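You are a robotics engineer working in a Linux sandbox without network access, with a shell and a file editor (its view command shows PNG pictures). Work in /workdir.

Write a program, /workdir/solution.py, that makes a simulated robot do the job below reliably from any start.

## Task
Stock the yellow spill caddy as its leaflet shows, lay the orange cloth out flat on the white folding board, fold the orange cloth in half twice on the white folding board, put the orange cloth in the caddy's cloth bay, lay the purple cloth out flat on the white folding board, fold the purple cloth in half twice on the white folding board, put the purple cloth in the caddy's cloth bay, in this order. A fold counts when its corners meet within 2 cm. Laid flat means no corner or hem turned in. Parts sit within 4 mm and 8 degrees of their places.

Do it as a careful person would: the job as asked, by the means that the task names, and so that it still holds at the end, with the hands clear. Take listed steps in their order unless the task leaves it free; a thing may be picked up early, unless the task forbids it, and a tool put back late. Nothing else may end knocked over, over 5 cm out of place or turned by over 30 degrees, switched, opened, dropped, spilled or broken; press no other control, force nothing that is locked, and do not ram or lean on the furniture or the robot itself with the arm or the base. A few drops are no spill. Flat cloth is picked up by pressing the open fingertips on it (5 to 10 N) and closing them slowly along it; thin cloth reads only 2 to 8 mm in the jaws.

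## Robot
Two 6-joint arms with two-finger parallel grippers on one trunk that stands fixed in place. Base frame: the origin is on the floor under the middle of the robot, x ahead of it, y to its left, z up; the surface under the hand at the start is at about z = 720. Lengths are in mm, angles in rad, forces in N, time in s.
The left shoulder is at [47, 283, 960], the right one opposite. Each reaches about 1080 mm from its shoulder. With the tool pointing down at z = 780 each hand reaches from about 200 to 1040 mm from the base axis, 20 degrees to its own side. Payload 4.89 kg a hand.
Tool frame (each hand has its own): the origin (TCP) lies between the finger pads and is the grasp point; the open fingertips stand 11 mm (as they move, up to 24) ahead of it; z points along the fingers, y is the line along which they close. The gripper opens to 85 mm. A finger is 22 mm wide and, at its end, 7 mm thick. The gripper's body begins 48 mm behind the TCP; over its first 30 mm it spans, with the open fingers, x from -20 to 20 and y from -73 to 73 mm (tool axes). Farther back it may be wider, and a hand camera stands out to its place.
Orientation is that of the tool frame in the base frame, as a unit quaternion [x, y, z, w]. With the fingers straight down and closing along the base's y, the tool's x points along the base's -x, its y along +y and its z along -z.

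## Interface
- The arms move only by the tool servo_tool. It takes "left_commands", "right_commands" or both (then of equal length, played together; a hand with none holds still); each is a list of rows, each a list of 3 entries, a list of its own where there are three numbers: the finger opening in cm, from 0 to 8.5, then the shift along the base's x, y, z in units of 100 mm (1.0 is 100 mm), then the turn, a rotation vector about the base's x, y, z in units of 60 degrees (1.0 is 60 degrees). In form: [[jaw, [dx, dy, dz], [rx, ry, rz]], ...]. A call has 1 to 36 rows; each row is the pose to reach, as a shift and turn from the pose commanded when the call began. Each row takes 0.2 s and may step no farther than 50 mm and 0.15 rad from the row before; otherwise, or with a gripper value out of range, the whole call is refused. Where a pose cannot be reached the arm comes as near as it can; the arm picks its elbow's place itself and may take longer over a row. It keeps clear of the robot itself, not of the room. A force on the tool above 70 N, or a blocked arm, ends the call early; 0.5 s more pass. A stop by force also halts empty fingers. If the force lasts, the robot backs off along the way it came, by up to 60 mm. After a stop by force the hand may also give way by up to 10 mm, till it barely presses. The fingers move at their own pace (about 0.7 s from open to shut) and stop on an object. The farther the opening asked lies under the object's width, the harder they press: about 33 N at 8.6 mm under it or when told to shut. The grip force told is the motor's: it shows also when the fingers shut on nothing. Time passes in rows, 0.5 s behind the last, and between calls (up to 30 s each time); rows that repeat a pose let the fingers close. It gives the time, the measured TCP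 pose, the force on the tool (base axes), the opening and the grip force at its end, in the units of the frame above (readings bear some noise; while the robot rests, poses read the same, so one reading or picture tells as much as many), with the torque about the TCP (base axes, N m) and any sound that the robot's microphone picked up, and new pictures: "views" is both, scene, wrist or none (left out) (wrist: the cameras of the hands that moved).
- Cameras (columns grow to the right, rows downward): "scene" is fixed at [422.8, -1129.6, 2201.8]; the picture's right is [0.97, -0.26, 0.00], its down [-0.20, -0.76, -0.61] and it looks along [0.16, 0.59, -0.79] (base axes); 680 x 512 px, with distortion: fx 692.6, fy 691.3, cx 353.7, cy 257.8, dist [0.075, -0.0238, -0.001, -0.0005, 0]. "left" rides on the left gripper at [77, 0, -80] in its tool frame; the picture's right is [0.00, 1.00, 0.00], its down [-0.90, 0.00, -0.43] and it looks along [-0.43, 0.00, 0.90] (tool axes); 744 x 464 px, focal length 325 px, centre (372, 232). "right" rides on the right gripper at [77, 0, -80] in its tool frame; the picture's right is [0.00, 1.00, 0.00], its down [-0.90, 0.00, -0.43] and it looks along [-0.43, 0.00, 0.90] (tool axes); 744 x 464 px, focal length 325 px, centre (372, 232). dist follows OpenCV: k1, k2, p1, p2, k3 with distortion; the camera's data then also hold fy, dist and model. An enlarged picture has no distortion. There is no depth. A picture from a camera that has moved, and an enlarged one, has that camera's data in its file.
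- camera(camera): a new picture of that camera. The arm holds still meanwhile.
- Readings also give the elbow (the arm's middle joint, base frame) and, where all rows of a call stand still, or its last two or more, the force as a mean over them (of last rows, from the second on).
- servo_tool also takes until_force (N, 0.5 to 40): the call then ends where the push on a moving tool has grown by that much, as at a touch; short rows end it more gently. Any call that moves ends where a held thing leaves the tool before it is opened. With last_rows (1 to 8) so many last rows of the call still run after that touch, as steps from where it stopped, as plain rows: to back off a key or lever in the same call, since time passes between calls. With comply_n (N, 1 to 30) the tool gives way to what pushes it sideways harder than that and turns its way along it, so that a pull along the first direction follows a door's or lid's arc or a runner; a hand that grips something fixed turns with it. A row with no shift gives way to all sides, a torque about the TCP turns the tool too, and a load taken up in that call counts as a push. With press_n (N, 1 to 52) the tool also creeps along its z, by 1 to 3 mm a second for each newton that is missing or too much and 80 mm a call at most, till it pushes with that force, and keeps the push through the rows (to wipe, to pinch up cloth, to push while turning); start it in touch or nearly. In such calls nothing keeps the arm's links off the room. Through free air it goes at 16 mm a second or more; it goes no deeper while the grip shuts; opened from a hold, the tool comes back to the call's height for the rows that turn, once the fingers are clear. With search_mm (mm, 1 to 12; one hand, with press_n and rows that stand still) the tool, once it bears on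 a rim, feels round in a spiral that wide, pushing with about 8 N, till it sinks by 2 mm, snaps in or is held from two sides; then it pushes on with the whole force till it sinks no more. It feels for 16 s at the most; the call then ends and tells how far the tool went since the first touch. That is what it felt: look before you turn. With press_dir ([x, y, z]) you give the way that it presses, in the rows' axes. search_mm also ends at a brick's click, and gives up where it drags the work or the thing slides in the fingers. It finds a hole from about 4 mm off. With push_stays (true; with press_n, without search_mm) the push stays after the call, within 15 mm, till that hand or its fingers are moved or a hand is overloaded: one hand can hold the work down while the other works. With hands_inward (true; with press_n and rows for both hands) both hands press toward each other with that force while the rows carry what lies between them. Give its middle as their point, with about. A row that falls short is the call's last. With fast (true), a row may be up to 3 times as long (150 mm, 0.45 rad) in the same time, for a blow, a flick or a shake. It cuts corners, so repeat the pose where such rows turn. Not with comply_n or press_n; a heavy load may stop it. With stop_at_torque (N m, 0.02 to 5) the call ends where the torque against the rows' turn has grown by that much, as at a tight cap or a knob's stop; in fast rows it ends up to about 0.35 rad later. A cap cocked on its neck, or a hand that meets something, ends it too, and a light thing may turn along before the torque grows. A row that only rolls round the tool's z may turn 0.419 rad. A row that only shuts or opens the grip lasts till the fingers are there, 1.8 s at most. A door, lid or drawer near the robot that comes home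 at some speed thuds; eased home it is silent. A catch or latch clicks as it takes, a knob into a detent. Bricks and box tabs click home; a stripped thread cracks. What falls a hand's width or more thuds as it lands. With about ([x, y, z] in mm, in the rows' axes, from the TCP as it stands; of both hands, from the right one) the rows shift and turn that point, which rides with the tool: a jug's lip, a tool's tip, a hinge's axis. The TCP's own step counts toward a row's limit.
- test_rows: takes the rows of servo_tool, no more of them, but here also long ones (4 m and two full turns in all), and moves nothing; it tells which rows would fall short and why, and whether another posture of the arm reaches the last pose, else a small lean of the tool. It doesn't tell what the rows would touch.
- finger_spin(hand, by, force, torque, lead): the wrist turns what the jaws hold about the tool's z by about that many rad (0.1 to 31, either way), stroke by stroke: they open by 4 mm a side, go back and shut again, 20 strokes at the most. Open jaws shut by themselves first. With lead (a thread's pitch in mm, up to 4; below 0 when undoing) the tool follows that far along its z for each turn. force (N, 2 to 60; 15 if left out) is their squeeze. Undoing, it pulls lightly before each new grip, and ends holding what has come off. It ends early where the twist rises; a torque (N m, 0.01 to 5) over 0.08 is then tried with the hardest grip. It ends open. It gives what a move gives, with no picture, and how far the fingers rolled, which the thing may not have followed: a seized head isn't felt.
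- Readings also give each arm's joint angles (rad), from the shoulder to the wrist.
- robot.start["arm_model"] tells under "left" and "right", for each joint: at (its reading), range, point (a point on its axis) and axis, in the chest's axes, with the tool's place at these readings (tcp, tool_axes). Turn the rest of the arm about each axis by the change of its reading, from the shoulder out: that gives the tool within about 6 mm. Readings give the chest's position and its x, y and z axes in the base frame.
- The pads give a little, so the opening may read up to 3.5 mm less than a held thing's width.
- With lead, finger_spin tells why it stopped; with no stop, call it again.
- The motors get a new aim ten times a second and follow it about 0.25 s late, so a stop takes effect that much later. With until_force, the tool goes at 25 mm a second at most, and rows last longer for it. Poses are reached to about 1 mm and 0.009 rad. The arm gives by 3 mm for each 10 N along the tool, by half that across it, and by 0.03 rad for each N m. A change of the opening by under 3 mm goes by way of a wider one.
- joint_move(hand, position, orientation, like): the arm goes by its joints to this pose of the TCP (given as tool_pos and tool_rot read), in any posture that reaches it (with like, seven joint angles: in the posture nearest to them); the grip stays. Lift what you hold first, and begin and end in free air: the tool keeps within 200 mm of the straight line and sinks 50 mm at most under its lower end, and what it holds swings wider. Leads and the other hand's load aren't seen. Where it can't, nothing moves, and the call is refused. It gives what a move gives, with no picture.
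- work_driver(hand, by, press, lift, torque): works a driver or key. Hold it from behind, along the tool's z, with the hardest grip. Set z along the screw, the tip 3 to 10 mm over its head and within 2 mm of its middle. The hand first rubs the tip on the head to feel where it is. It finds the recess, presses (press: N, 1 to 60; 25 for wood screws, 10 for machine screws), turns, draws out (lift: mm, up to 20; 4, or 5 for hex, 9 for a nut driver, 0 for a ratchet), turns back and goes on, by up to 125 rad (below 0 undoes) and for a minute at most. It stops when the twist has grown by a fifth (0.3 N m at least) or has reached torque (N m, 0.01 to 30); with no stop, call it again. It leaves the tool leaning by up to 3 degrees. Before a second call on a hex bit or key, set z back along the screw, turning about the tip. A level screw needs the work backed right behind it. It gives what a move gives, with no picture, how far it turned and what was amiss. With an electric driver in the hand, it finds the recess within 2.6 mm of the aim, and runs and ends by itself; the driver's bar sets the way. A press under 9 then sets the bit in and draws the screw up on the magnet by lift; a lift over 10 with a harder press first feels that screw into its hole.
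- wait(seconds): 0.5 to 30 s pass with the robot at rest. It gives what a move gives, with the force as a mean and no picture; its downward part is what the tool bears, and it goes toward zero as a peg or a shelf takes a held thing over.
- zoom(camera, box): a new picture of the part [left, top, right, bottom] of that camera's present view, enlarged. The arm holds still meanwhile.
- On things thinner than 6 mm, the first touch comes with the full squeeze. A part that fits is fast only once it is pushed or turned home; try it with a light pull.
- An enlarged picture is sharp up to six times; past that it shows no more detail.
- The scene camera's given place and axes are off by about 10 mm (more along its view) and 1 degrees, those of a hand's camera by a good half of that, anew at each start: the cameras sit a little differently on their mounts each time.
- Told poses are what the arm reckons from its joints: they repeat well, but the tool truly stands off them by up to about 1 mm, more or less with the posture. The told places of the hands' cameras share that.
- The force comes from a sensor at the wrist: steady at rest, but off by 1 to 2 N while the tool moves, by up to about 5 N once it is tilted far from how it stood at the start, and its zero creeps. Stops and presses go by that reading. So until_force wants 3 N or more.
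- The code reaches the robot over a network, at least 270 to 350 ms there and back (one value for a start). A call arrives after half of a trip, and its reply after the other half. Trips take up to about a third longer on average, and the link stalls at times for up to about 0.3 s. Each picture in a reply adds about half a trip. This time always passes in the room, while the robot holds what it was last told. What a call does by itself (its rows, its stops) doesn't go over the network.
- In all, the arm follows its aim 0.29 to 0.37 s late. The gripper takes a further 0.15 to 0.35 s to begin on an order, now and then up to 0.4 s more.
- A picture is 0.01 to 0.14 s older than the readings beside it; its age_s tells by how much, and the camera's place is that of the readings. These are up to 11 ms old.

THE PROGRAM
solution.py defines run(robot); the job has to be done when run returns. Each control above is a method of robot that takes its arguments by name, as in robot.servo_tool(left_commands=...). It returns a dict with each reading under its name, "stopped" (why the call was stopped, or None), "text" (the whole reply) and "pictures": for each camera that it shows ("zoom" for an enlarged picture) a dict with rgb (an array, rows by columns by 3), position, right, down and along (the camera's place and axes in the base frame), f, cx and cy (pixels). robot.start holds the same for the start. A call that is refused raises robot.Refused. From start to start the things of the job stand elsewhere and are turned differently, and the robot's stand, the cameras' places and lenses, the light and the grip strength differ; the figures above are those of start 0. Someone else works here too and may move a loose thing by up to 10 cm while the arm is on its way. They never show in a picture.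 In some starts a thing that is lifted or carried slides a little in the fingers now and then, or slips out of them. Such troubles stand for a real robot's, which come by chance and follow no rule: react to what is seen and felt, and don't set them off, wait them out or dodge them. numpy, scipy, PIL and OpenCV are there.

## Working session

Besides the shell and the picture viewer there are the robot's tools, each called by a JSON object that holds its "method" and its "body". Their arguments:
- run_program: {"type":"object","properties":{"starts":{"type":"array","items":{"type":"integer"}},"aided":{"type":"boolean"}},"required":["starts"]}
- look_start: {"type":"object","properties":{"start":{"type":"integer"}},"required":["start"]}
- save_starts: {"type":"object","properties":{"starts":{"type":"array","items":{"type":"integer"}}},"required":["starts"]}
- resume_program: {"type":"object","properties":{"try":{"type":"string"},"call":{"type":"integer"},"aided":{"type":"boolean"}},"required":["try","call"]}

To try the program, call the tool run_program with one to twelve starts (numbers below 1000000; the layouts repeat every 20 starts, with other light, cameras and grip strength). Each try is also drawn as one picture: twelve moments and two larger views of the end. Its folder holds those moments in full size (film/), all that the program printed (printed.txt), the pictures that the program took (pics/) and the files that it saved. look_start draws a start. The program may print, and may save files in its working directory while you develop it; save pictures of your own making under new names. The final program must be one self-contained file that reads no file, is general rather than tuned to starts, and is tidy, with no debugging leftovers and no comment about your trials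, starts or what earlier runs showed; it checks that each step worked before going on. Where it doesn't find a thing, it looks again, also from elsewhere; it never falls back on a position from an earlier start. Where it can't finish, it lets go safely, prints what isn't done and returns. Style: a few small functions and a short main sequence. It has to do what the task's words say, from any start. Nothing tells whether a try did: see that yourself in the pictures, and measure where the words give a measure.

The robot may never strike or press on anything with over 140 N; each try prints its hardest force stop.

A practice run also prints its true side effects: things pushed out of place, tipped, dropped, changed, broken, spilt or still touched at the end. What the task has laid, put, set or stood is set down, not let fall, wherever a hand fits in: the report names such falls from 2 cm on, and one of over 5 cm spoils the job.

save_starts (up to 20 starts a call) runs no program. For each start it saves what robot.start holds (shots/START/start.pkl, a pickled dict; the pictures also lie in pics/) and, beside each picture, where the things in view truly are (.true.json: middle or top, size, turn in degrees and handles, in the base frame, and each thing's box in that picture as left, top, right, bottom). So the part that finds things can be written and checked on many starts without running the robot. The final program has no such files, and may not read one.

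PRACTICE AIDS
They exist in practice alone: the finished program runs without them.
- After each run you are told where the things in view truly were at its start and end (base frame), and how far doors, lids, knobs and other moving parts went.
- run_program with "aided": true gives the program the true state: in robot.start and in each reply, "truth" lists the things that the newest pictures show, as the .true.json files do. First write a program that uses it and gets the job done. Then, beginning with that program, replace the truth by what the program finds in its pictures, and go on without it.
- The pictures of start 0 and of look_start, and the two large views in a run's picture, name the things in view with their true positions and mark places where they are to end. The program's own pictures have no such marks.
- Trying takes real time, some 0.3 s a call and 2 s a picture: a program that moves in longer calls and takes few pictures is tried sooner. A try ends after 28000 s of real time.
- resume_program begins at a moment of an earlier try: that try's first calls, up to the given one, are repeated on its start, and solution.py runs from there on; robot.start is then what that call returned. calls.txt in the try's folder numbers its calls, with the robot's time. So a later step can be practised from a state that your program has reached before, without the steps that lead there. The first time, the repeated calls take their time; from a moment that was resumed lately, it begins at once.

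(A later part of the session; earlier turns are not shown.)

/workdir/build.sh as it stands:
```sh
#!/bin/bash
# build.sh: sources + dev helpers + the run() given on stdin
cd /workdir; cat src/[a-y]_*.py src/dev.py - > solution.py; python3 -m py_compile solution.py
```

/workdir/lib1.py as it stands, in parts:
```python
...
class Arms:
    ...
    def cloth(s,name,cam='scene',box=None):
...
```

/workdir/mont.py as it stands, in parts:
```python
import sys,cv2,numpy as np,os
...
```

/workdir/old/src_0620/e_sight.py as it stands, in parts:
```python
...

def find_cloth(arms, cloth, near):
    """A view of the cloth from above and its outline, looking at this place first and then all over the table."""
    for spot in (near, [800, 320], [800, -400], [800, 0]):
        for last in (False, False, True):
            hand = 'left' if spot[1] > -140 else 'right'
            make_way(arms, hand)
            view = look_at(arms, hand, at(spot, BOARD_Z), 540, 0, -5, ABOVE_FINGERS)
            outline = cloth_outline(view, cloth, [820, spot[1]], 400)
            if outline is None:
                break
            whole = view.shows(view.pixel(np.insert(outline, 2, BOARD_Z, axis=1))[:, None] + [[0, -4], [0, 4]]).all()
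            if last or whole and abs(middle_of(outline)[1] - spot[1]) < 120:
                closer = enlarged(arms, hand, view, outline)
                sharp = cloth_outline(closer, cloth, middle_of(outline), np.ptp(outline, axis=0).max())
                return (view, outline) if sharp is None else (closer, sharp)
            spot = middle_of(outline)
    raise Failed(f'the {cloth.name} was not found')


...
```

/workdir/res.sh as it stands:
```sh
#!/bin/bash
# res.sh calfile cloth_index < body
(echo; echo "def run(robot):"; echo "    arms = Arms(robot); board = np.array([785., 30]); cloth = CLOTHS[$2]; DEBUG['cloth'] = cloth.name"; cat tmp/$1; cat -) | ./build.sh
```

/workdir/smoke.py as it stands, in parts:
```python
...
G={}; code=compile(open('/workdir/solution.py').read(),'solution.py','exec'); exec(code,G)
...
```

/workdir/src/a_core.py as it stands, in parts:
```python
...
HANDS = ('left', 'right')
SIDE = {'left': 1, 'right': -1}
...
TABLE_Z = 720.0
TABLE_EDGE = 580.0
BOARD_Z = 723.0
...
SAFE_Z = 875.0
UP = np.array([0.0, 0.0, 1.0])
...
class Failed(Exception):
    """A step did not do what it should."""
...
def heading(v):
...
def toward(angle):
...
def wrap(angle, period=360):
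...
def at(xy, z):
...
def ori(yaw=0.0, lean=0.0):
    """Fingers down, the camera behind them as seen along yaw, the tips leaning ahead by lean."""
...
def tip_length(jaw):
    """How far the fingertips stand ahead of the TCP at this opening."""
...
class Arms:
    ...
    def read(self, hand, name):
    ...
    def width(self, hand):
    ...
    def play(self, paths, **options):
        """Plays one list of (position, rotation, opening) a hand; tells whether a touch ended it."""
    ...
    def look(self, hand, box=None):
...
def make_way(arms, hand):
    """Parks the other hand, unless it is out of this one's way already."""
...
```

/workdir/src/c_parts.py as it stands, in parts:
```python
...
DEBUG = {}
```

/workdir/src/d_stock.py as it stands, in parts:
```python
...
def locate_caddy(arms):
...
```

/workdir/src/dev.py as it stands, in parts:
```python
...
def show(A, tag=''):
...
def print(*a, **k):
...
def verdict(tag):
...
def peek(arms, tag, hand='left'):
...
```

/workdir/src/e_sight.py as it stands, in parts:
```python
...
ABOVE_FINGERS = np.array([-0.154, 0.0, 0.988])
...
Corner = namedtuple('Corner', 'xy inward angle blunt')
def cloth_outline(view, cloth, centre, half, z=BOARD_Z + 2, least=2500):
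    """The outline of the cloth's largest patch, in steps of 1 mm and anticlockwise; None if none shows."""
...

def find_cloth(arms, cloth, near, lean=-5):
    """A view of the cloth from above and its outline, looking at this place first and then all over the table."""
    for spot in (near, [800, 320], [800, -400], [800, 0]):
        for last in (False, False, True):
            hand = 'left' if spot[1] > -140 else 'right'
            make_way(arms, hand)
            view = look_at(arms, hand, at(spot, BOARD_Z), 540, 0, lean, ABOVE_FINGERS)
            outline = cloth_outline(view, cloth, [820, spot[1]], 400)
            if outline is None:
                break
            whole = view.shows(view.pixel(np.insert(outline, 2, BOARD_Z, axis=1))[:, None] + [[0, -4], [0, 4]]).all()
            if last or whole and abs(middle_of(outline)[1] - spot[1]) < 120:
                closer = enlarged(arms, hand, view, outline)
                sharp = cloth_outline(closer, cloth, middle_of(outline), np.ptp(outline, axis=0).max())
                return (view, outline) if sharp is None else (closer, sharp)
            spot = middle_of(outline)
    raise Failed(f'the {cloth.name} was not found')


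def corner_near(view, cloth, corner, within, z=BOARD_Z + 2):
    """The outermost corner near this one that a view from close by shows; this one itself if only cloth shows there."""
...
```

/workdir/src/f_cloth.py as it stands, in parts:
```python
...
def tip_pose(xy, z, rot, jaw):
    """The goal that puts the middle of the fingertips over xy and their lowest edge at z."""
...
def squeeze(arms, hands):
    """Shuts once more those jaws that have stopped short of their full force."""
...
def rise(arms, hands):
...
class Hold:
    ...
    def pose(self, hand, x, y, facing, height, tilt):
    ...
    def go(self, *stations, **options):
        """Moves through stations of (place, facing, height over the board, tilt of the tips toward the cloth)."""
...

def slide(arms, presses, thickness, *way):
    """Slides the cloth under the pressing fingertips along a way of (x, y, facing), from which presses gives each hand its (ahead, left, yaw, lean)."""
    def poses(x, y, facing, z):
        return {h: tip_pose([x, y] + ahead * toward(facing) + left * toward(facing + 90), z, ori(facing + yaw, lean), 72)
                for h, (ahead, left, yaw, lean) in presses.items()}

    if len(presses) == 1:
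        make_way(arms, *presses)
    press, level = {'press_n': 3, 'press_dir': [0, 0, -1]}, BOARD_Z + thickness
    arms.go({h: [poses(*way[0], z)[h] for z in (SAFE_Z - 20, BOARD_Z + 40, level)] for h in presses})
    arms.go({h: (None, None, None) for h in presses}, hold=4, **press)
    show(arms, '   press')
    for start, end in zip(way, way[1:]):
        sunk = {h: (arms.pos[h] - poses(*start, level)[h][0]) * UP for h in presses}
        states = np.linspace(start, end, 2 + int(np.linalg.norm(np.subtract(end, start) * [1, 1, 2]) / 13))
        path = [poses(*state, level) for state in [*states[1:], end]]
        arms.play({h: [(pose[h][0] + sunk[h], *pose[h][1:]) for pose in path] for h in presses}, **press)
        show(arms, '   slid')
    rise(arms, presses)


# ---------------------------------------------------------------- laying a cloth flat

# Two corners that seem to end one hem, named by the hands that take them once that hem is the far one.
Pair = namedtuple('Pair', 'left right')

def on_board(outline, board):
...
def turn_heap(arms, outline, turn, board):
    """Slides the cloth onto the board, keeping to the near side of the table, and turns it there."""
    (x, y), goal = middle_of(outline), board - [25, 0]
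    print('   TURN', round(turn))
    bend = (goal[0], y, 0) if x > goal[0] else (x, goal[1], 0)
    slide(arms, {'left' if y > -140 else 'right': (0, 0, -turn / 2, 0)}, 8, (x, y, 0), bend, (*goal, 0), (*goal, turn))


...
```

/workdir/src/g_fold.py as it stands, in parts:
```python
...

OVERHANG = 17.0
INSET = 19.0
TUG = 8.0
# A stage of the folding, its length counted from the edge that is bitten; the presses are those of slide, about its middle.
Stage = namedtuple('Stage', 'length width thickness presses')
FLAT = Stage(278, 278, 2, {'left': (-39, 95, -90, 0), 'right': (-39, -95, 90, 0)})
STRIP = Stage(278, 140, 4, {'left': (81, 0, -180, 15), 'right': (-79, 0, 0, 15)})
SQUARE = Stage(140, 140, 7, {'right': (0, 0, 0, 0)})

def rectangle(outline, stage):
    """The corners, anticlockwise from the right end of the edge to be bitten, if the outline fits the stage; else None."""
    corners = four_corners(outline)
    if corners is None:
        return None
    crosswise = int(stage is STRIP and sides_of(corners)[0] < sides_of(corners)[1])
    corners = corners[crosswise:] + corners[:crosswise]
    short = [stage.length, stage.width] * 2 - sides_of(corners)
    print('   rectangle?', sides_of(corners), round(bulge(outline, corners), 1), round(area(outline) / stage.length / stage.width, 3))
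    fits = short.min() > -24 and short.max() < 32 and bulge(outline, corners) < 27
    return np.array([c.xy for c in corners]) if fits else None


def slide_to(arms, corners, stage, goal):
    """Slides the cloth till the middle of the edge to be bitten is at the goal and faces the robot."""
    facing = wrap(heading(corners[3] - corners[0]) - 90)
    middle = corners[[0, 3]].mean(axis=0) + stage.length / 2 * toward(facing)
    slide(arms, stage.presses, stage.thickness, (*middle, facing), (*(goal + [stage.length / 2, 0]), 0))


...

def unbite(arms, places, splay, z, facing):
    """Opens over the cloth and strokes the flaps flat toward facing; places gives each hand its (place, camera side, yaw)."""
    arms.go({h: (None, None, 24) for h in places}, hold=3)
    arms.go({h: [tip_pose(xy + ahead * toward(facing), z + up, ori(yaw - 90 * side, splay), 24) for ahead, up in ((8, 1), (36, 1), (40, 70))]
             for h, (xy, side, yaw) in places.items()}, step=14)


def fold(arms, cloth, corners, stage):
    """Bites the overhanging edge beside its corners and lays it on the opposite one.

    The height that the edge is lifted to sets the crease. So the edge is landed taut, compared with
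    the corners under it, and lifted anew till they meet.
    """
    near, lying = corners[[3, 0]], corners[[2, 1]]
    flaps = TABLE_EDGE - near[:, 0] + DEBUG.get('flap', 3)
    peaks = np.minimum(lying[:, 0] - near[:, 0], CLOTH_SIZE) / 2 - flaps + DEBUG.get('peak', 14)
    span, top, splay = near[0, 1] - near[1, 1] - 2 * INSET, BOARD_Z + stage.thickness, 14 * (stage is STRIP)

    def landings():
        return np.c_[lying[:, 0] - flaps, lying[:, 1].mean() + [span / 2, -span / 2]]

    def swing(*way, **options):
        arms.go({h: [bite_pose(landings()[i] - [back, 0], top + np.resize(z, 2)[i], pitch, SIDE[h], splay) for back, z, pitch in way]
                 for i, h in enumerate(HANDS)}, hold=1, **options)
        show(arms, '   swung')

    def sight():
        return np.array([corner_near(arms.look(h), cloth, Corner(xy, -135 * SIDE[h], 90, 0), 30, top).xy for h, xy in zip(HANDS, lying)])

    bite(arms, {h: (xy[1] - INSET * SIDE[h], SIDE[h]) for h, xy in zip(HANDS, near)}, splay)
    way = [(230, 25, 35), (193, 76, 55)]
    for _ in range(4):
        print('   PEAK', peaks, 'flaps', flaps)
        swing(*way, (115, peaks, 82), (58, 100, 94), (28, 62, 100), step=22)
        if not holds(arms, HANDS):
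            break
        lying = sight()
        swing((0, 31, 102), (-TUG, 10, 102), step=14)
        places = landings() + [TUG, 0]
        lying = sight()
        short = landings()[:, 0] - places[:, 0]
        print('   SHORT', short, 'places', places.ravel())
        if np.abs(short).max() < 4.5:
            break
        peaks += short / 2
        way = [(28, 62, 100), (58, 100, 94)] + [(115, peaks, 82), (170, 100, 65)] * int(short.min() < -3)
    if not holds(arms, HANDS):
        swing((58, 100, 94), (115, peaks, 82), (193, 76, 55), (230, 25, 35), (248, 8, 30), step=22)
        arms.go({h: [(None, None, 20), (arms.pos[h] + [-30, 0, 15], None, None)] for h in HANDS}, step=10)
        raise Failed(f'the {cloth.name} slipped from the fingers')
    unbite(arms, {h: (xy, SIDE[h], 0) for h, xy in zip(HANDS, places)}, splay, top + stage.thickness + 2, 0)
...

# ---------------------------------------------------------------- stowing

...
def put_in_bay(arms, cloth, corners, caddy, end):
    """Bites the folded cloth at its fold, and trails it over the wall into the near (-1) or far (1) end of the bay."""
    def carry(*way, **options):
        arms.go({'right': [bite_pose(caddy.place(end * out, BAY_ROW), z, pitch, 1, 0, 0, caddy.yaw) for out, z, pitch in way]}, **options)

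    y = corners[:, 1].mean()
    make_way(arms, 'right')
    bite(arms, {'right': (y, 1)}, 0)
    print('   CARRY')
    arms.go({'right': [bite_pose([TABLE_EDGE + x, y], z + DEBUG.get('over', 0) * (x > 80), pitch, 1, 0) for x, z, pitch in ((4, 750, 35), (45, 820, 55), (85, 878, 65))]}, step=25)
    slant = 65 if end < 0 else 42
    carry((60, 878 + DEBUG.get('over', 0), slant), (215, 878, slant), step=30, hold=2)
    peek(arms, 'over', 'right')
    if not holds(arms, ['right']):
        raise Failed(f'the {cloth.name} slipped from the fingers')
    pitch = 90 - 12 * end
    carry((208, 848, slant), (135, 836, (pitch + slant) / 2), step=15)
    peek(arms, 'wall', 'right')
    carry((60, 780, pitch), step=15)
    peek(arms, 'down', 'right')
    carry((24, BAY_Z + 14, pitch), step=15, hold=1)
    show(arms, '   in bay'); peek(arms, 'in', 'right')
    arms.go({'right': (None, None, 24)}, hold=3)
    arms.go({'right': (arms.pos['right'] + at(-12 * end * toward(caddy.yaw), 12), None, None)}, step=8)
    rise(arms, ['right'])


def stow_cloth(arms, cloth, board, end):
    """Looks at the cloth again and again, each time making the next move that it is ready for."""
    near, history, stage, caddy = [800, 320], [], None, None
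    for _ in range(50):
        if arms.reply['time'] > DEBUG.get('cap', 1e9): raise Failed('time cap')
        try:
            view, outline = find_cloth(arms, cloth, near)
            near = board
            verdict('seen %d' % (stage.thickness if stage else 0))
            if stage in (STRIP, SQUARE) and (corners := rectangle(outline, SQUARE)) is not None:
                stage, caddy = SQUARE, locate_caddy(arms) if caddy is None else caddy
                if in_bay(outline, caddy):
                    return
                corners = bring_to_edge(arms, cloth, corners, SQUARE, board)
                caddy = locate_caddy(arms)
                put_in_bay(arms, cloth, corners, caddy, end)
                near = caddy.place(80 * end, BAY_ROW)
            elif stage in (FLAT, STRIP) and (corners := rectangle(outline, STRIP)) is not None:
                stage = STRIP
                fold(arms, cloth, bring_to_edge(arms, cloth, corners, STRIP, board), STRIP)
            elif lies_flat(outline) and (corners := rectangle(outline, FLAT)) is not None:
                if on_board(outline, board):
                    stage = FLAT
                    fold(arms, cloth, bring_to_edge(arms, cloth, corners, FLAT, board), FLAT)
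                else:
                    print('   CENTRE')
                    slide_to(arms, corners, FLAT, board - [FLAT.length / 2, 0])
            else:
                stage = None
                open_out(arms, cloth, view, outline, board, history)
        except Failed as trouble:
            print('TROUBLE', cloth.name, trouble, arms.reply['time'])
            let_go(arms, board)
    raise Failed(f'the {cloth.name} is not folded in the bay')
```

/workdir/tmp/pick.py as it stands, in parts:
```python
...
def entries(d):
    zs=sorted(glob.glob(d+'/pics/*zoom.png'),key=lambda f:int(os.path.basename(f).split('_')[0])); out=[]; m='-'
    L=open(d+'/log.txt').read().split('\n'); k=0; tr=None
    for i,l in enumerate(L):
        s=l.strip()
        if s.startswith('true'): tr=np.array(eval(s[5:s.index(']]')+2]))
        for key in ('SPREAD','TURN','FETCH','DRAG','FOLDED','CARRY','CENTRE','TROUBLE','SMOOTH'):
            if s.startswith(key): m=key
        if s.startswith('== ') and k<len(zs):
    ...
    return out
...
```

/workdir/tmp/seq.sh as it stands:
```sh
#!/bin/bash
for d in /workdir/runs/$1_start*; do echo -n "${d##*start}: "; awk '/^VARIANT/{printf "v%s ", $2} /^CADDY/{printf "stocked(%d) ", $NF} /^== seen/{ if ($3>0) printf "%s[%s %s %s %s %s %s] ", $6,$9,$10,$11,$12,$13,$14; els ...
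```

```bash
cd /workdir && cat > tmp/folds3.py <<'E'
import sys,glob,re,numpy as np
sys.path.insert(0,'tmp')
from pick import entries
np.set_printoptions(linewidth=200,suppress=True,precision=2)
def order(A):
    o=np.argsort(A[:,0]); return sorted(o[:2],key=lambda i:-A[i,1]), sorted(o[2:],key=lambda i:-A[i,1])
def shear(A):
    t,l=order(A); A=A.astype(float).copy()
    for i in t:
        if A[i,0]<580: A[i,0]=580-np.hypot(580-A[i,0],722-min(A[i,2],722))
    return (np.linalg.norm((A[l[0]]-A[t[1]])[:2])-np.linalg.norm((A[l[1]]-A[t[0]])[:2]))/2**.5
R=[]
for d in sorted(glob.glob(f'runs/{sys.argv[1]}_start*')):
    E=entries(d)
    for k,(a,b) in enumerate(zip(E,E[1:])):
        if b['m']=='FOLDED' and a['o']>0.7:
            A,B=a['true'],b['true']; top,low=order(A)
            j=k
            while E[j]['tag']!='seen': j-=1
            e=[(B[t]-B[l])[:2] for t,l in zip(top,low)]
            print(a['s'],'shear',[round(shear(E[i]['true']),1) for i in range(j,k+1)],'eL-eR',e[0][0]-e[1][0],'mean',(e[0]+e[1])/2)
            R.append([shear(A),e[0][0]-e[1][0]])
print(np.corrcoef(np.array(R).T)[0,1],np.polyfit(*np.array(R).T,1))
E
python3 tmp/folds3.py 069; ls runs/070_start0/pics | head -40 | tr '\n' ' '; python3 mont.py 4 480 $(ls runs/070_start0/pics/*.png | grep -v 000_ | sed -n '3,8p;21,30p')
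```

```text
46 shear [np.float64(-10.3), np.float64(-9.6)] eL-eR 14 mean [13.  -0.5]
47 shear [np.float64(-9.3), np.float64(-10.6)] eL-eR 21 mean [ 8.5 -3. ]
49 shear [np.float64(0.5), np.float64(-8.0), np.float64(-7.3)] eL-eR 14 mean [8.  0.5]
50 shear [np.float64(-12.0), np.float64(-9.9), np.float64(-10.6)] eL-eR 19 mean [13.5 -4. ]
50 shear [np.float64(-7.6), np.float64(-5.1), np.float64(-5.7)] eL-eR 13 mean [7.5 1. ]
51 shear [np.float64(11.0), np.float64(9.3)] eL-eR -14 mean [-3. -1.]
52 shear [np.float64(19.8), np.float64(15.0), np.float64(14.1)] eL-eR -19 mean [12.5  0.5]
53 shear [np.float64(13.6), np.float64(11.4)] eL-eR -14 mean [2.  0.5]
53 shear [np.float64(-10.0), np.float64(-9.4)] eL-eR 13 mean [7.5 1.5]
54 shear [np.float64(3.1), np.float64(3.5)] eL-eR -8 mean [ 6.  -0.5]
54 shear [np.float64(-6.9), np.float64(-6.9)] eL-eR 0 mean [-1.  3.]
-0.9556342437548268 [-1.48  0.62]
131_zoom.json 131_zoom.png 133_left.json 133_left.png 135_left.json 135_left.png 136_zoom.json 136_zoom.png 145_left.json 145_left.png 146_zoom.json 146_zoom.png 152_left.json 152_left.png 153_right.json 153_right.png 155_left.json 155_left.png 156_right.json 156_right.png 159_left.json 159_left.png 160_right.json 160_right.png 162_left.json 162_left.png 163_right.json 163_right.png 165_left.json 165_left.png 166_right.json 166_right.png 169_left.json 169_left.png 170_right.json 170_right.png 172_left.json 172_left.png 173_right.json 173_right.png 
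```

View /workdir/tmp/m.png

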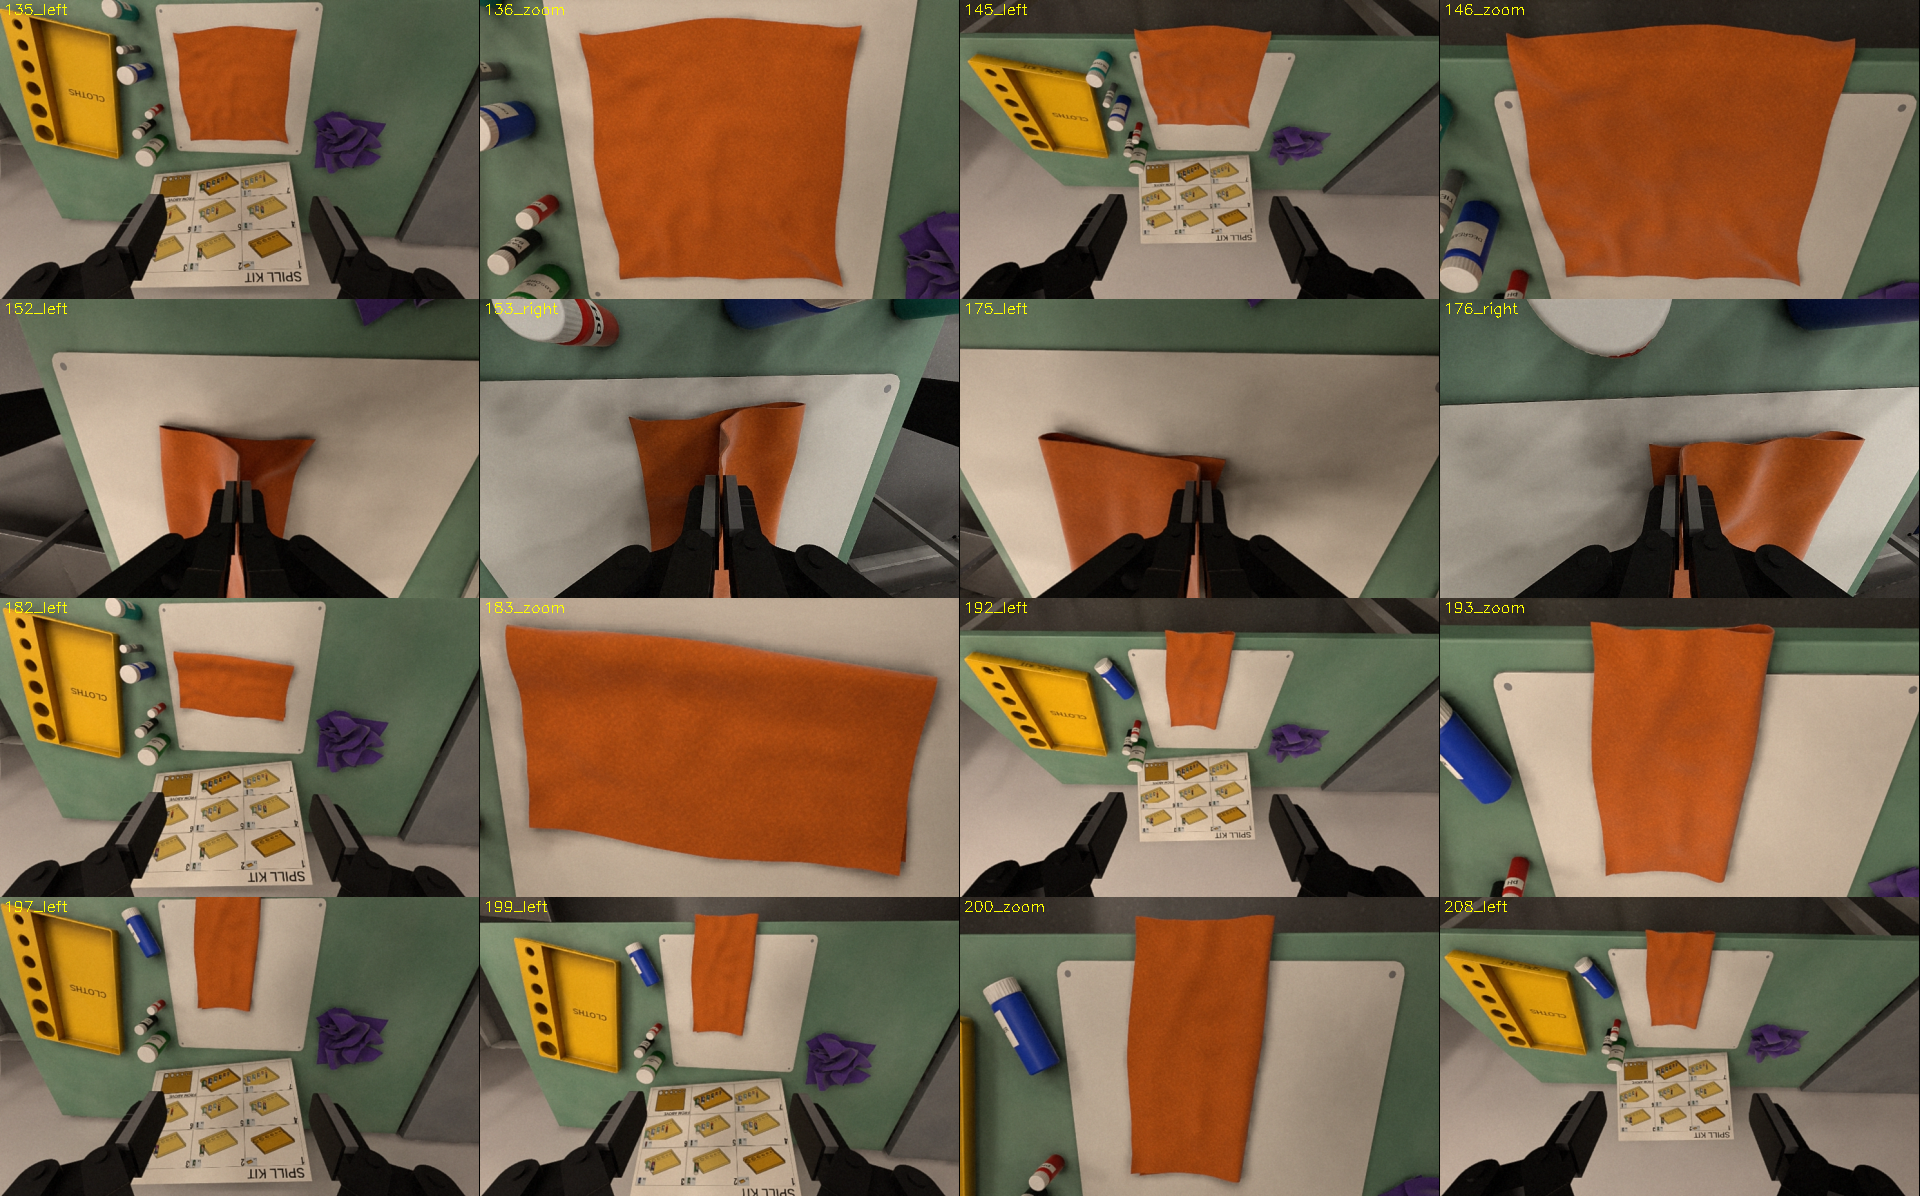

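```bash
cd /workdir && python3 - <<'E'
p='src/e_sight.py'; s=open(p).read()
s=s.replace("def find_cloth(arms, cloth, near, lean=-5):","def find_cloth(arms, cloth, near):").replace("540, 0, lean, ABOVE_FINGERS)","540, 0, -5, ABOVE_FINGERS)")
open(p,'w').write(s)

p='src/f_cloth.py'; s=open(p).read()
a=s.index('def slide(arms'); b=s.index('# ---------------------------------------------------------------- laying a cloth flat')
s=s[:a]+'''def slide(arms, presses, thickness, *way):
    """Slides the cloth under the pressing fingertips along a way of (x, y, facing, scale).

    From there, presses gives each hand its (ahead, left, yaw, lean).
    """
    def poses(x, y, facing, scale, z):
        return {h: tip_pose([x, y] + scale * (ahead * toward(facing) + left * toward(facing + 90)), z, ori(facing + yaw, lean), 72)
                for h, (ahead, left, yaw, lean) in presses.items()}

    if len(presses) == 1:
        make_way(arms, *presses)
    press, level = {'press_n': 3, 'press_dir': [0, 0, -1]}, BOARD_Z + thickness
    arms.go({h: [poses(*way[0], z)[h] for z in (SAFE_Z - 20, BOARD_Z + 40, level)] for h in presses})
    arms.go({h: (None, None, None) for h in presses}, hold=4, **press)
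    show(arms, '   press')
    for start, end in zip(way, way[1:]):
        sunk = {h: (arms.pos[h] - poses(*start, level)[h][0]) * UP for h in presses}
        states = np.linspace(start, end, 2 + int(np.linalg.norm(np.subtract(end, start) * [1, 1, 2, 800]) / 13))
        path = [poses(*state, level) for state in [*states[1:], end]]
        arms.play({h: [(pose[h][0] + sunk[h], *pose[h][1:]) for pose in path] for h in presses}, **press)
        show(arms, '   slid')
    rise(arms, presses)


'''+s[b:]
s=s.replace('''    bend = (goal[0], y, 0) if x > goal[0] else (x, goal[1], 0)
    slide(arms, {'left' if y > -140 else 'right': (0, 0, -turn / 2, 0)}, 8, (x, y, 0), bend, (*goal, 0), (*goal, turn))''','''    bend = (goal[0], y) if x > goal[0] else (x, goal[1])
    slide(arms, {'left' if y > -140 else 'right': (0, 0, -turn / 2, 0)}, 8, (x, y, 0, 1), (*bend, 0, 1), (*goal, 0, 1), (*goal, turn, 1))''')
open(p,'w').write(s)

p='src/g_fold.py'; s=open(p).read()
a=s.index('def slide_to'); b=s.index('def unbite')
s=s[:a]+'''def facing_of(corners):
    return wrap(heading(corners[3] - corners[0]) - 90)


def skew_of(corners):
    """How much longer the diagonal to the far left corner is than the other one."""
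    return np.linalg.norm(corners[2] - corners[0]) - np.linalg.norm(corners[3] - corners[1])


def square_up(arms, corners):
    """Stretches the flat cloth along its shorter diagonal."""
    skew, place = skew_of(corners), (*corners.mean(axis=0), facing_of(corners))
    print('   SQUARE', round(skew, 1))
    presses = {h: (-75 * SIDE[h] * np.sign(skew), 100 * SIDE[h], -90 * SIDE[h], 0) for h in HANDS}
    slide(arms, presses, FLAT.thickness, (*place, 1), (*place, 1 + (DEBUG.get('gain', 0.7) * abs(skew) + DEBUG.get('more', 3)) / 250))


def slide_to(arms, corners, stage, goal):
    """Slides the cloth till the middle of the edge to be bitten is at the goal and faces the robot."""
    facing = facing_of(corners)
    middle = corners[[0, 3]].mean(axis=0) + stage.length / 2 * toward(facing)
    slide(arms, stage.presses, stage.thickness, (*middle, facing, 1), (*(goal + [stage.length / 2, 0]), 0, 1))


def bite_pose(xy, z, pitch, hand, splay, jaw=0, facing=0):
    """The goal that puts the lower pad's tip there, the fingers pointing along facing and down by pitch."""
    side = 1 if splay is None else SIDE[hand]
    rot = Rot.from_euler('yz', [pitch - 90, facing], degrees=True) * ori(-90 * side, splay or 0)
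    return at(xy, z) + rot.apply([0, side * jaw / 2, -tip_length(jaw) - (splay or 0) / 6]), rot, jaw


def bite_places(corners, stage):
    """The y at which each hand bites: beside the corners, or in the middle of the finished square."""
    if stage is SQUARE:
        return {'right': corners[:, 1].mean()}
    return {'left': corners[3, 1] - INSET, 'right': corners[0, 1] + INSET}


def along_edge(arms, places, stage, *way, **options):
    """Moves the hands at their places by the table's edge, through (out from it, over it, pitch, opening)."""
    arms.go({h: [bite_pose([TABLE_EDGE - out, y], TABLE_Z + z, pitch, h, stage.splay, jaw) for out, z, pitch, jaw in way]
             for h, y in places.items()}, **options)


def edge_seen(arms, cloth, places, stage):
    """The x of the cloth's near edge at these places, seen so far aslant that an overhang counts in full even if it droops."""
    along_edge(arms, places, stage, (75, 85, 60, 50), hold=1)
    reached = []
    for hand, y in places.items():
        outline = cloth_outline(arms.look(hand), cloth, [TABLE_EDGE, y], 70, TABLE_Z + stage.thickness, 400)
        if outline is None or np.abs(outline[:, 1] - y).min() > 1:
            raise Failed(f'the {cloth.name} is not where it should be')
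        reached.append(outline[np.abs(outline[:, 1] - y) < 4, 0].min())
    return np.array(reached)


def bring_to_edge(arms, cloth, corners, stage, board):
    """Slides the cloth till the edge to be bitten hangs just over the table's edge; gives its corners there."""
    goal = np.array([TABLE_EDGE - OVERHANG, board[1]])
    for tolerance in (4, 4, 5, 7):
        slide_to(arms, corners, stage, goal)
        corners = rectangle(find_cloth(arms, cloth, goal + [stage.length / 2, 0])[1], stage)
        verdict('edge')
        if corners is None:
            raise Failed(f'the {cloth.name} has lost its shape')
        if stage is SQUARE:
            make_way(arms, 'right')
        corners[[3, 0], 0] = edge_seen(arms, cloth, bite_places(corners, stage), stage)
        print('   front', corners.ravel())
        if np.abs(corners[[0, 3], 0] - goal[0]).max() < tolerance and abs(corners[[0, 3], 1].mean() - goal[1]) < 30:
            return corners
        along_edge(arms, bite_places(corners, stage), stage, (20, 150, 80, 72))
    raise Failed(f"the {cloth.name} could not be slid to the table's edge")


def holds(arms, hands):
    return min(arms.width(h) for h in hands) > 0.8


def bite(arms, places, stage):
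    """Scoops up the overhanging edge and shuts on it, clean and flat."""
    along_edge(arms, places, stage, (75, 85, 60, 50), (55, 20, 32, 50), (35, -30, 22, 50), (2.5, -30, 22, 50), hold=1)
    along_edge(arms, places, stage, (2.5, -8, 22, 50), (3.5, -2, 22, 50),
               *((2.5, 4, 22, jaw) for jaw in (50, 42, 34, 26, 18, 10, 0)), step=6, hold=2)
    squeeze(arms, places)
    show(arms, '   bitten')
    if not holds(arms, places) or max(arms.width(h) for h in places) > 6:
        [peek(arms, 'bad bite', h) for h in places]
        along_edge(arms, places, stage, (2.5, -2, 22, 20), (45, -5, 25, 20), (45, 120, 70, 20), step=20)
        raise Failed('the edge of the cloth was missed or crumpled')


'''+s[b:]
a=s.index('def unbite'); b=s.index('# ---------------------------------------------------------------- stowing')
s=s[:a]+'''def fold(arms, cloth, corners, stage):
    """Bites the overhanging edge beside its corners and lays it on the opposite one; lays it back if a hand loses it."""
    places, near, lying = bite_places(corners, stage), corners[[3, 0], 0], corners[[2, 1]]
    # The cloth that stands in the jaws reaches beyond them once it is let go, and the peak of the swing sets the crease.
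    flaps = TABLE_EDGE - near + DEBUG.get('flap', 4)
    peaks = (lying[:, 0] - near) / 2 - flaps + DEBUG.get('peak', 13)
    span, top = places['left'] - places['right'], BOARD_Z + stage.thickness

    def landings():
        return np.c_[lying[:, 0] - flaps, lying[:, 1].mean() + [span / 2, -span / 2]]

    def swing(*way, **options):
        arms.go({h: [bite_pose(landings()[i] - [back, 0], top + np.resize(z, 2)[i], pitch, h, stage.splay) for back, z, pitch in way]
                 for i, h in enumerate(HANDS)}, hold=1, **options)
        show(arms, '   swung')

    bite(arms, places, stage)
    arc = ((225, 25, 35), (188, 76, 55), (112, peaks, 82), (56, 100, 94), (18, 50, 100))
    print('   PEAK', peaks, 'flaps', flaps)
    swing(*arc, step=22)
    if holds(arms, HANDS):
        lying = np.array([corner_near(arms.look(h), cloth, Corner(xy, -135 * SIDE[h], 90, 0), 30, top).xy for h, xy in zip(HANDS, lying)])
        swing((3, 28, 102), (0, 10, 102), step=14)
        show(arms, '   landed')
        peek(arms, 'landed')
    if not holds(arms, HANDS):
        swing(*arc[::-1], (243, 8, 30), step=22)
        arms.go({h: [(None, None, 20), (arms.pos[h] + [-30, 0, 15], None, None)] for h in HANDS}, step=10)
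        raise Failed(f'the {cloth.name} slipped from the fingers')
    arms.go({h: (None, None, 24) for h in HANDS}, hold=3)
    arms.go({h: [tip_pose(xy + [ahead, 0], top + stage.thickness + up, ori(-90 * SIDE[h], stage.splay), 24)
                 for ahead, up in ((8, DEBUG.get('up', 5)), (36, DEBUG.get('up', 5)), (40, 70))] for h, xy in zip(HANDS, landings())}, step=14)
    print('   FOLDED')


'''+s[b:]
s=s.replace('''OVERHANG = 17.0
INSET = 19.0
TUG = 8.0
''','''OVERHANG = 17.0
INSET = 19.0
''')
s=s.replace('''Stage = namedtuple('Stage', 'length width thickness presses')
FLAT = Stage(278, 278, 2, {''','''Stage = namedtuple('Stage', 'length width thickness splay presses')
FLAT = Stage(278, 278, 2, 0, {''').replace("Stage(278, 140, 4, {","Stage(278, 140, 4, 14, {").replace("Stage(140, 140, 7, {","Stage(140, 140, 7, None, {")
s=s.replace("fits = short.min() > -24 and","fits = short.min() > -20 and")
s=s.replace("z, pitch, 1, 0, 0, caddy.yaw)","z, pitch, 'right', None, 0, caddy.yaw)").replace("(x > 80), pitch, 1, 0)","(x > 80), pitch, 'right', None)")
s=s.replace('''    y = corners[:, 1].mean()
    make_way(arms, 'right')
    bite(arms, {'right': (y, 1)}, 0)
''','''    y = corners[:, 1].mean()
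    bite(arms, {'right': y}, SQUARE)
''')
s=s.replace('''                corners = bring_to_edge(arms, cloth, corners, SQUARE, board)
                caddy = locate_caddy(arms)
                put_in_bay(arms, cloth, corners, caddy, end)
''','''                put_in_bay(arms, cloth, bring_to_edge(arms, cloth, corners, SQUARE, board), caddy, end)
''')
s=s.replace("stage, caddy = SQUARE, locate_caddy(arms) if caddy is None else caddy","stage, caddy = SQUARE, locate_caddy(arms)")
s=s.replace('''                if on_board(outline, board):
                    stage = FLAT
                    fold(arms, cloth, bring_to_edge(arms, cloth, corners, FLAT, board), FLAT)
                else:
                    print('   CENTRE')
                    slide_to(arms, corners, FLAT, board - [FLAT.length / 2, 0])
''','''                if not on_board(outline, board):
                    print('   CENTRE')
                    slide_to(arms, corners, FLAT, board - [FLAT.length / 2, 0])
                elif abs(skew_of(corners)) > 4 + stretches:
                    stretches += 1.5
                    square_up(arms, corners)
                else:
                    stage = FLAT
                    fold(arms, cloth, bring_to_edge(arms, cloth, corners, FLAT, board), FLAT)
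''')
s=s.replace("near, history, stage, caddy = [800, 320], [], None, None","near, history, stage, stretches = [800, 320], [], None, 0")
open(p,'w').write(s)
E
sed -i "s/'CENTRE','TROUBLE','SMOOTH'/'CENTRE','TROUBLE','SQUARE'/" tmp/pick.py; sed -i 's|/CENTRE/{printf "C "}|/CENTRE/{printf "C "} /SQUARE/{printf "Q%s ", $2}|' tmp/seq.sh
cat tmp/script.py; ./build.sh < tmp/full.py
```

```text
seq=[ring([[621,398],[640,230],[700,200],[790,245],[800,330],[745,402]]),ring([[590,340],[690,110],[780,190],[850,250],[840,380]]),ring([[650,130],[640,0],[700,-100],[880,-100],[870,160]]),
rect([790,88],275,275,10),rect([790,28],275,275),rect([703,28],275,275),rect([765,30],138,277),rect([704,30],277,138),rect([765,30],138,138),rect([634.5,30],138,138),rect([970,-368],138,138,-2)]
seq+=[seq[-8].copy()]+[s.copy() for s in seq[-7:-1]]+[rect([810,-363],138,138,-2)]
def fc(arms,*a):
    if not seq: G['DEBUG']['cap']=0; return None,rect([810,-363],138,138,-2)
    return None,seq.pop(0)
G['find_cloth']=fc
G['corner_near']=lambda view,cloth,c,*w: c._replace()
G['doubt']=lambda v,o,c: max(c.angle-90,0)/15
G['calibrate']=lambda *a: np.array([785.,30])
G['stock_caddy']=G['locate_caddy']=lambda *a: G['Caddy'](np.array([891.,-396]),-2.)
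```

```bash
cd /workdir && cat >> tmp/script.py <<'E'
def es(arms,cloth,places,stage):
    G['along_edge'](arms,places,stage,(75,85,60,50),hold=1); return np.array([563.]*len(places))
G['edge_seen']=es
E
sed -i 's/rect(\[790,28\],275,275),rect(\[703/ring([[652,-110],[928,-100],[928,175],[652,165]]),rect([790,28],275,275),rect([703/; s/seq\[-8\].copy()\]+\[s.copy() for s in seq\[-7:-1\]\]/seq[-9].copy()]+[s.copy() for s in seq[-7:-1]]/' tmp/script.py; python3 smoke.py; grep -c . tmp/log.txt; grep "TROUBLE\|SQUARE\|FOLDED\|CARRY\|DONE" tmp/log.txt | tr '\n' ';'; ./res.sh cal0.txt 0 < tmp/t4.txt
```

```text
DONE orange cloth 196.8
DONE purple cloth 315.5999999999999
smoke ok 320 []
126
   SQUARE 14.1;   FOLDED;   FOLDED;   CARRY;DONE orange cloth 196.8;   FOLDED;   FOLDED;   CARRY;DONE purple cloth 315.59;
```

{"method": "resume_program", "body": {"try": "044_start0", "call": 104, "aided": true}}

```text
start 0: the program ran to its end; ended at 434 s after 98 calls; force stops 0; side effects: none; picture: runs/071_start0/film.png
truly, at the start (base frame, mm): spill caddy middle [798.0, -406.0, 735.0], turned -102.0 degrees; granule shaker middle [936.0, -196.0, 772.0], turned -97.0 degrees; degreaser bottle middle [741.0, -199.0, 767.0], turned -84.0 degrees; glove tube middle [620.0, -204.0, 762.0], turned -105.0 degrees; waste bag tube middle [879.0, -211.0, 762.0], turned -90.0 degrees; test strip tube middle [834.0, -180.0, 755.0], turned -93.0 degrees; bag tie tube middle [692.0, -209.0, 757.0], turned -108.0 degrees; orange cloth middle [704.0, 321.0, 736.0], its own corners [[745.0, 402.0, 721.0], [621.0, 398.0, 721.0], [648.0, 230.0, 724.0], [787.0, 245.0, 747.0]], 34% lying open; white folding board top [785.0, 30.0, 723.0], turned -90.0 degrees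; caddy's cloth bay top [805.0, -376.0, 724.0], turned -102.0 degrees; purple cloth middle [919.0, 318.0, 733.0], its own corners [[958.0, 425.0, 732.0], [866.0, 414.0, 721.0], [864.0, 229.0, 721.0], [1009.0, 255.0, 721.0]], 34% lying open
truly, at the end (base frame, mm): spill caddy middle [798.0, -406.0, 735.0], turned -102.0 degrees; granule shaker middle [936.0, -196.0, 772.0], turned -97.0 degrees; degreaser bottle middle [740.0, -199.0, 767.0], turned -83.0 degrees; glove tube middle [620.0, -204.0, 762.0], turned -105.0 degrees; waste bag tube middle [879.0, -211.0, 762.0], turned -90.0 degrees; test strip tube middle [834.0, -180.0, 755.0], turned -93.0 degrees; bag tie tube middle [692.0, -209.0, 757.0], turned -108.0 degrees; orange cloth middle [868.0, -390.0, 729.0], its own corners [[916.0, -475.0, 728.0], [918.0, -470.0, 729.0], [927.0, -463.0, 732.0], [916.0, -469.0, 735.0]], 27% lying open; white folding board top [785.0, 30.0, 723.0], turned -90.0 degrees; caddy's cloth bay top [805.0, -376.0, 724.0], turned -102.0 degrees; purple cloth middle [919.0, 318.0, 733.0], its own corners [[958.0, 425.0, 732.0], [866.0, 414.0, 721.0], [864.0, 229.0, 721.0], [1009.0, 255.0, 721.0]], 34% lying open
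```

```bash
cd /workdir; cat > lg.sh <<'E'
#!/bin/bash
d=${1:-$(ls -d /workdir/runs/* | tail -1)}; grep -v "press\|rubbed\|moved" $d/log.txt | sed 's/F\[[^]]*\]//g; s/  */ /g; s/ d \[.*//; s/ g[0-9]*;/;/g' | cut -c1-140
E
chmod +x lg.sh; ./lg.sh
```

```text
 true [[928, 171, 732], [653, 161, 726], [658, -116, 729], [930, -106, 724]] open 0.99 top 734.0
== seen 0 orange open 0.99 top 734.0 [272 275 277 277 385 394]
 flat? 0.92 [266.4 275.5 271.8 276.1] 13.1 [(83, (0.4)), (79, (1.9)), (56, (1.1)), (83, (1.2))]
 rectangle? [266.4 275.5 271.8 276.1] 13.1 0.93
 SQUARE 11.6
 slid t=217.9 l [712 131 740] w72.4; r [872 -76 740] w72.4; 
 true [[926, 171, 731], [650, 162, 725], [660, -115, 729], [933, -109, 724]] open 0.99 top 732.0
== seen 0 orange open 0.99 top 732.0 [273 276 277 280 391 392]
 flat? 0.92 [266.9 278.7 273. 278. ] 12.8 [(81, (1.1)), (82, (2.1)), (62, (0.9)), (81, (1.3))]
 rectangle? [266.9 278.7 273. 278. ] 12.8 0.94
 slid t=238.5 l [663 125 740] w72.4; r [663 -65 740] w72.1; 
 true [[839, 167, 730], [567, 167, 708], [562, -108, 717], [835, -112, 724]] open 0.99 top 732.0
 rectangle? [263.7 277.2 263. 271.2] 11.1 0.92
== edge orange open 0.99 top 732.0 [273 273 275 279 387 391]
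 front [ 562.1 -105.5 830.9 -111.4 836.4 165.7 560.9 165.7]
 bitten t=261.8 l [555 147 733] w1.9; r [555 -87 733] w1.6; 
 PEAK [127.6 125.5] flaps [23.1 21.9]
 swung t=266.6 l [799 144 798] w1.6; r [796 -89 798] w1.6; 
 true [[839, 166, 732], [798, 162, 792], [794, -111, 791], [835, -112, 724]] open 0.49 top 792.0
 close look [836.4 165.7] [(([838.2, 163.3]), -139, 68, (0.8))]
 close look [ 830.9 -111.4] [(([ 833.6, -110. ]), 138, 87, (0.4))]
 swung t=270.0 l [820 143 759] w1.6; r [816 -90 759] w1.6; 
 landed t=270.0 l [820 143 759] w1.6; r [816 -90 759] w1.6; 
 peek landed
 true [[840, 166, 726], [819, 162, 752], [814, -112, 752], [835, -112, 724]] open 0.49 top 752.0
 FOLDED
 true [[840, 166, 725], [838, 162, 738], [833, -114, 730], [836, -112, 724]] open 0.51 top 738.0
== seen 2 orange open 0.51 top 738.0 [ 7 14 274 276 278 280]
 rectangle? [278.5 136.1 285.6 131.8] 6.9 0.94
 slid t=296.1 l [787 31 742] w72.4; r [619 30 742] w72.4; 
 true [[843, -62, 725], [839, -59, 738], [563, -37, 723], [566, -42, 718]] open 0.53 top 738.0
 rectangle? [277.5 134. 283.2 132.4] 5.7 0.94
== edge orange open 0.53 top 738.0 [ 8 14 274 277 278 281]
 front [564.5 -38.2 838.3 -58. 845.2 75.8 562.1 94.1]
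 bitten t=323.4 l [554 82 734] w2.4; r [554 -25 734] w2.4; 
 PEAK [132.7 130.4] flaps [21.9 19.5]
 swung t=328.5 l [809 62 802] w2.4; r [804 -44 802] w2.4; 
 true [[853, -59, 725], [849, -54, 738], [803, -57, 791], [802, -61, 790]] open 0.25 top 791.0
 close look [845.2 75.8] [(([839.7, 81.4]), -135, 87, (1.8))]
 close look [838.3 -58. ] [(([849.5, -59.2]), 134, 80, (0.3))]
 swung t=331.8 l [823 64 763] w2.4; r [836 -43 763] w2.4; 
 landed t=331.8 l [823 64 763] w2.4; r [836 -43 763] w2.4; 
 peek landed
 true [[853, -58, 727], [851, -56, 728], [834, -55, 752], [833, -59, 751]] open 0.26 top 752.0
 FOLDED
 true [[853, -61, 726], [851, -58, 727], [859, -59, 730], [846, -65, 733]] open 0.27 top 741.0
== seen 4 orange open 0.27 top 741.0 [ 4 7 9 10 11 15]
 rectangle? [142.2 126.5 149.4 142.2] 9.7 0.99
 slid t=366.7 r [633 29 742] w72.9; 
 true [[699, -36, 726], [696, -34, 727], [704, -34, 730], [691, -41, 733]] open 0.28 top 741.0
 rectangle? [142.3 125.9 145.6 140.7] 9.5 0.99
== edge orange open 0.28 top 741.0 [ 4 7 9 10 12 15]
 front [562.5 -39.6 703.7 -33.8 708.3 92. 562.5 101.1]
 bitten t=393.8 r [556 30 735] w3.2; 
 CARRY
 peek over
 true [[1014, -483, 754], [1023, -485, 762], [1025, -475, 757], [1027, -488, 772]] open 0.1 top 895.0
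 peek wall
 true [[958, -483, 725], [968, -481, 730], [974, -472, 726], [967, -482, 738]] open 0.13 top 857.0
 peek down
 true [[929, -481, 728], [932, -477, 729], [941, -470, 731], [930, -475, 735]] open 0.21 top 803.0
 in bay t=411.8 r [ 824 -381 763] w3.2; 
 peek in
 true [[916, -475, 728], [918, -470, 729], [927, -463, 732], [916, -469, 735]] open 0.24 top 763.0
FAILED time cap
```

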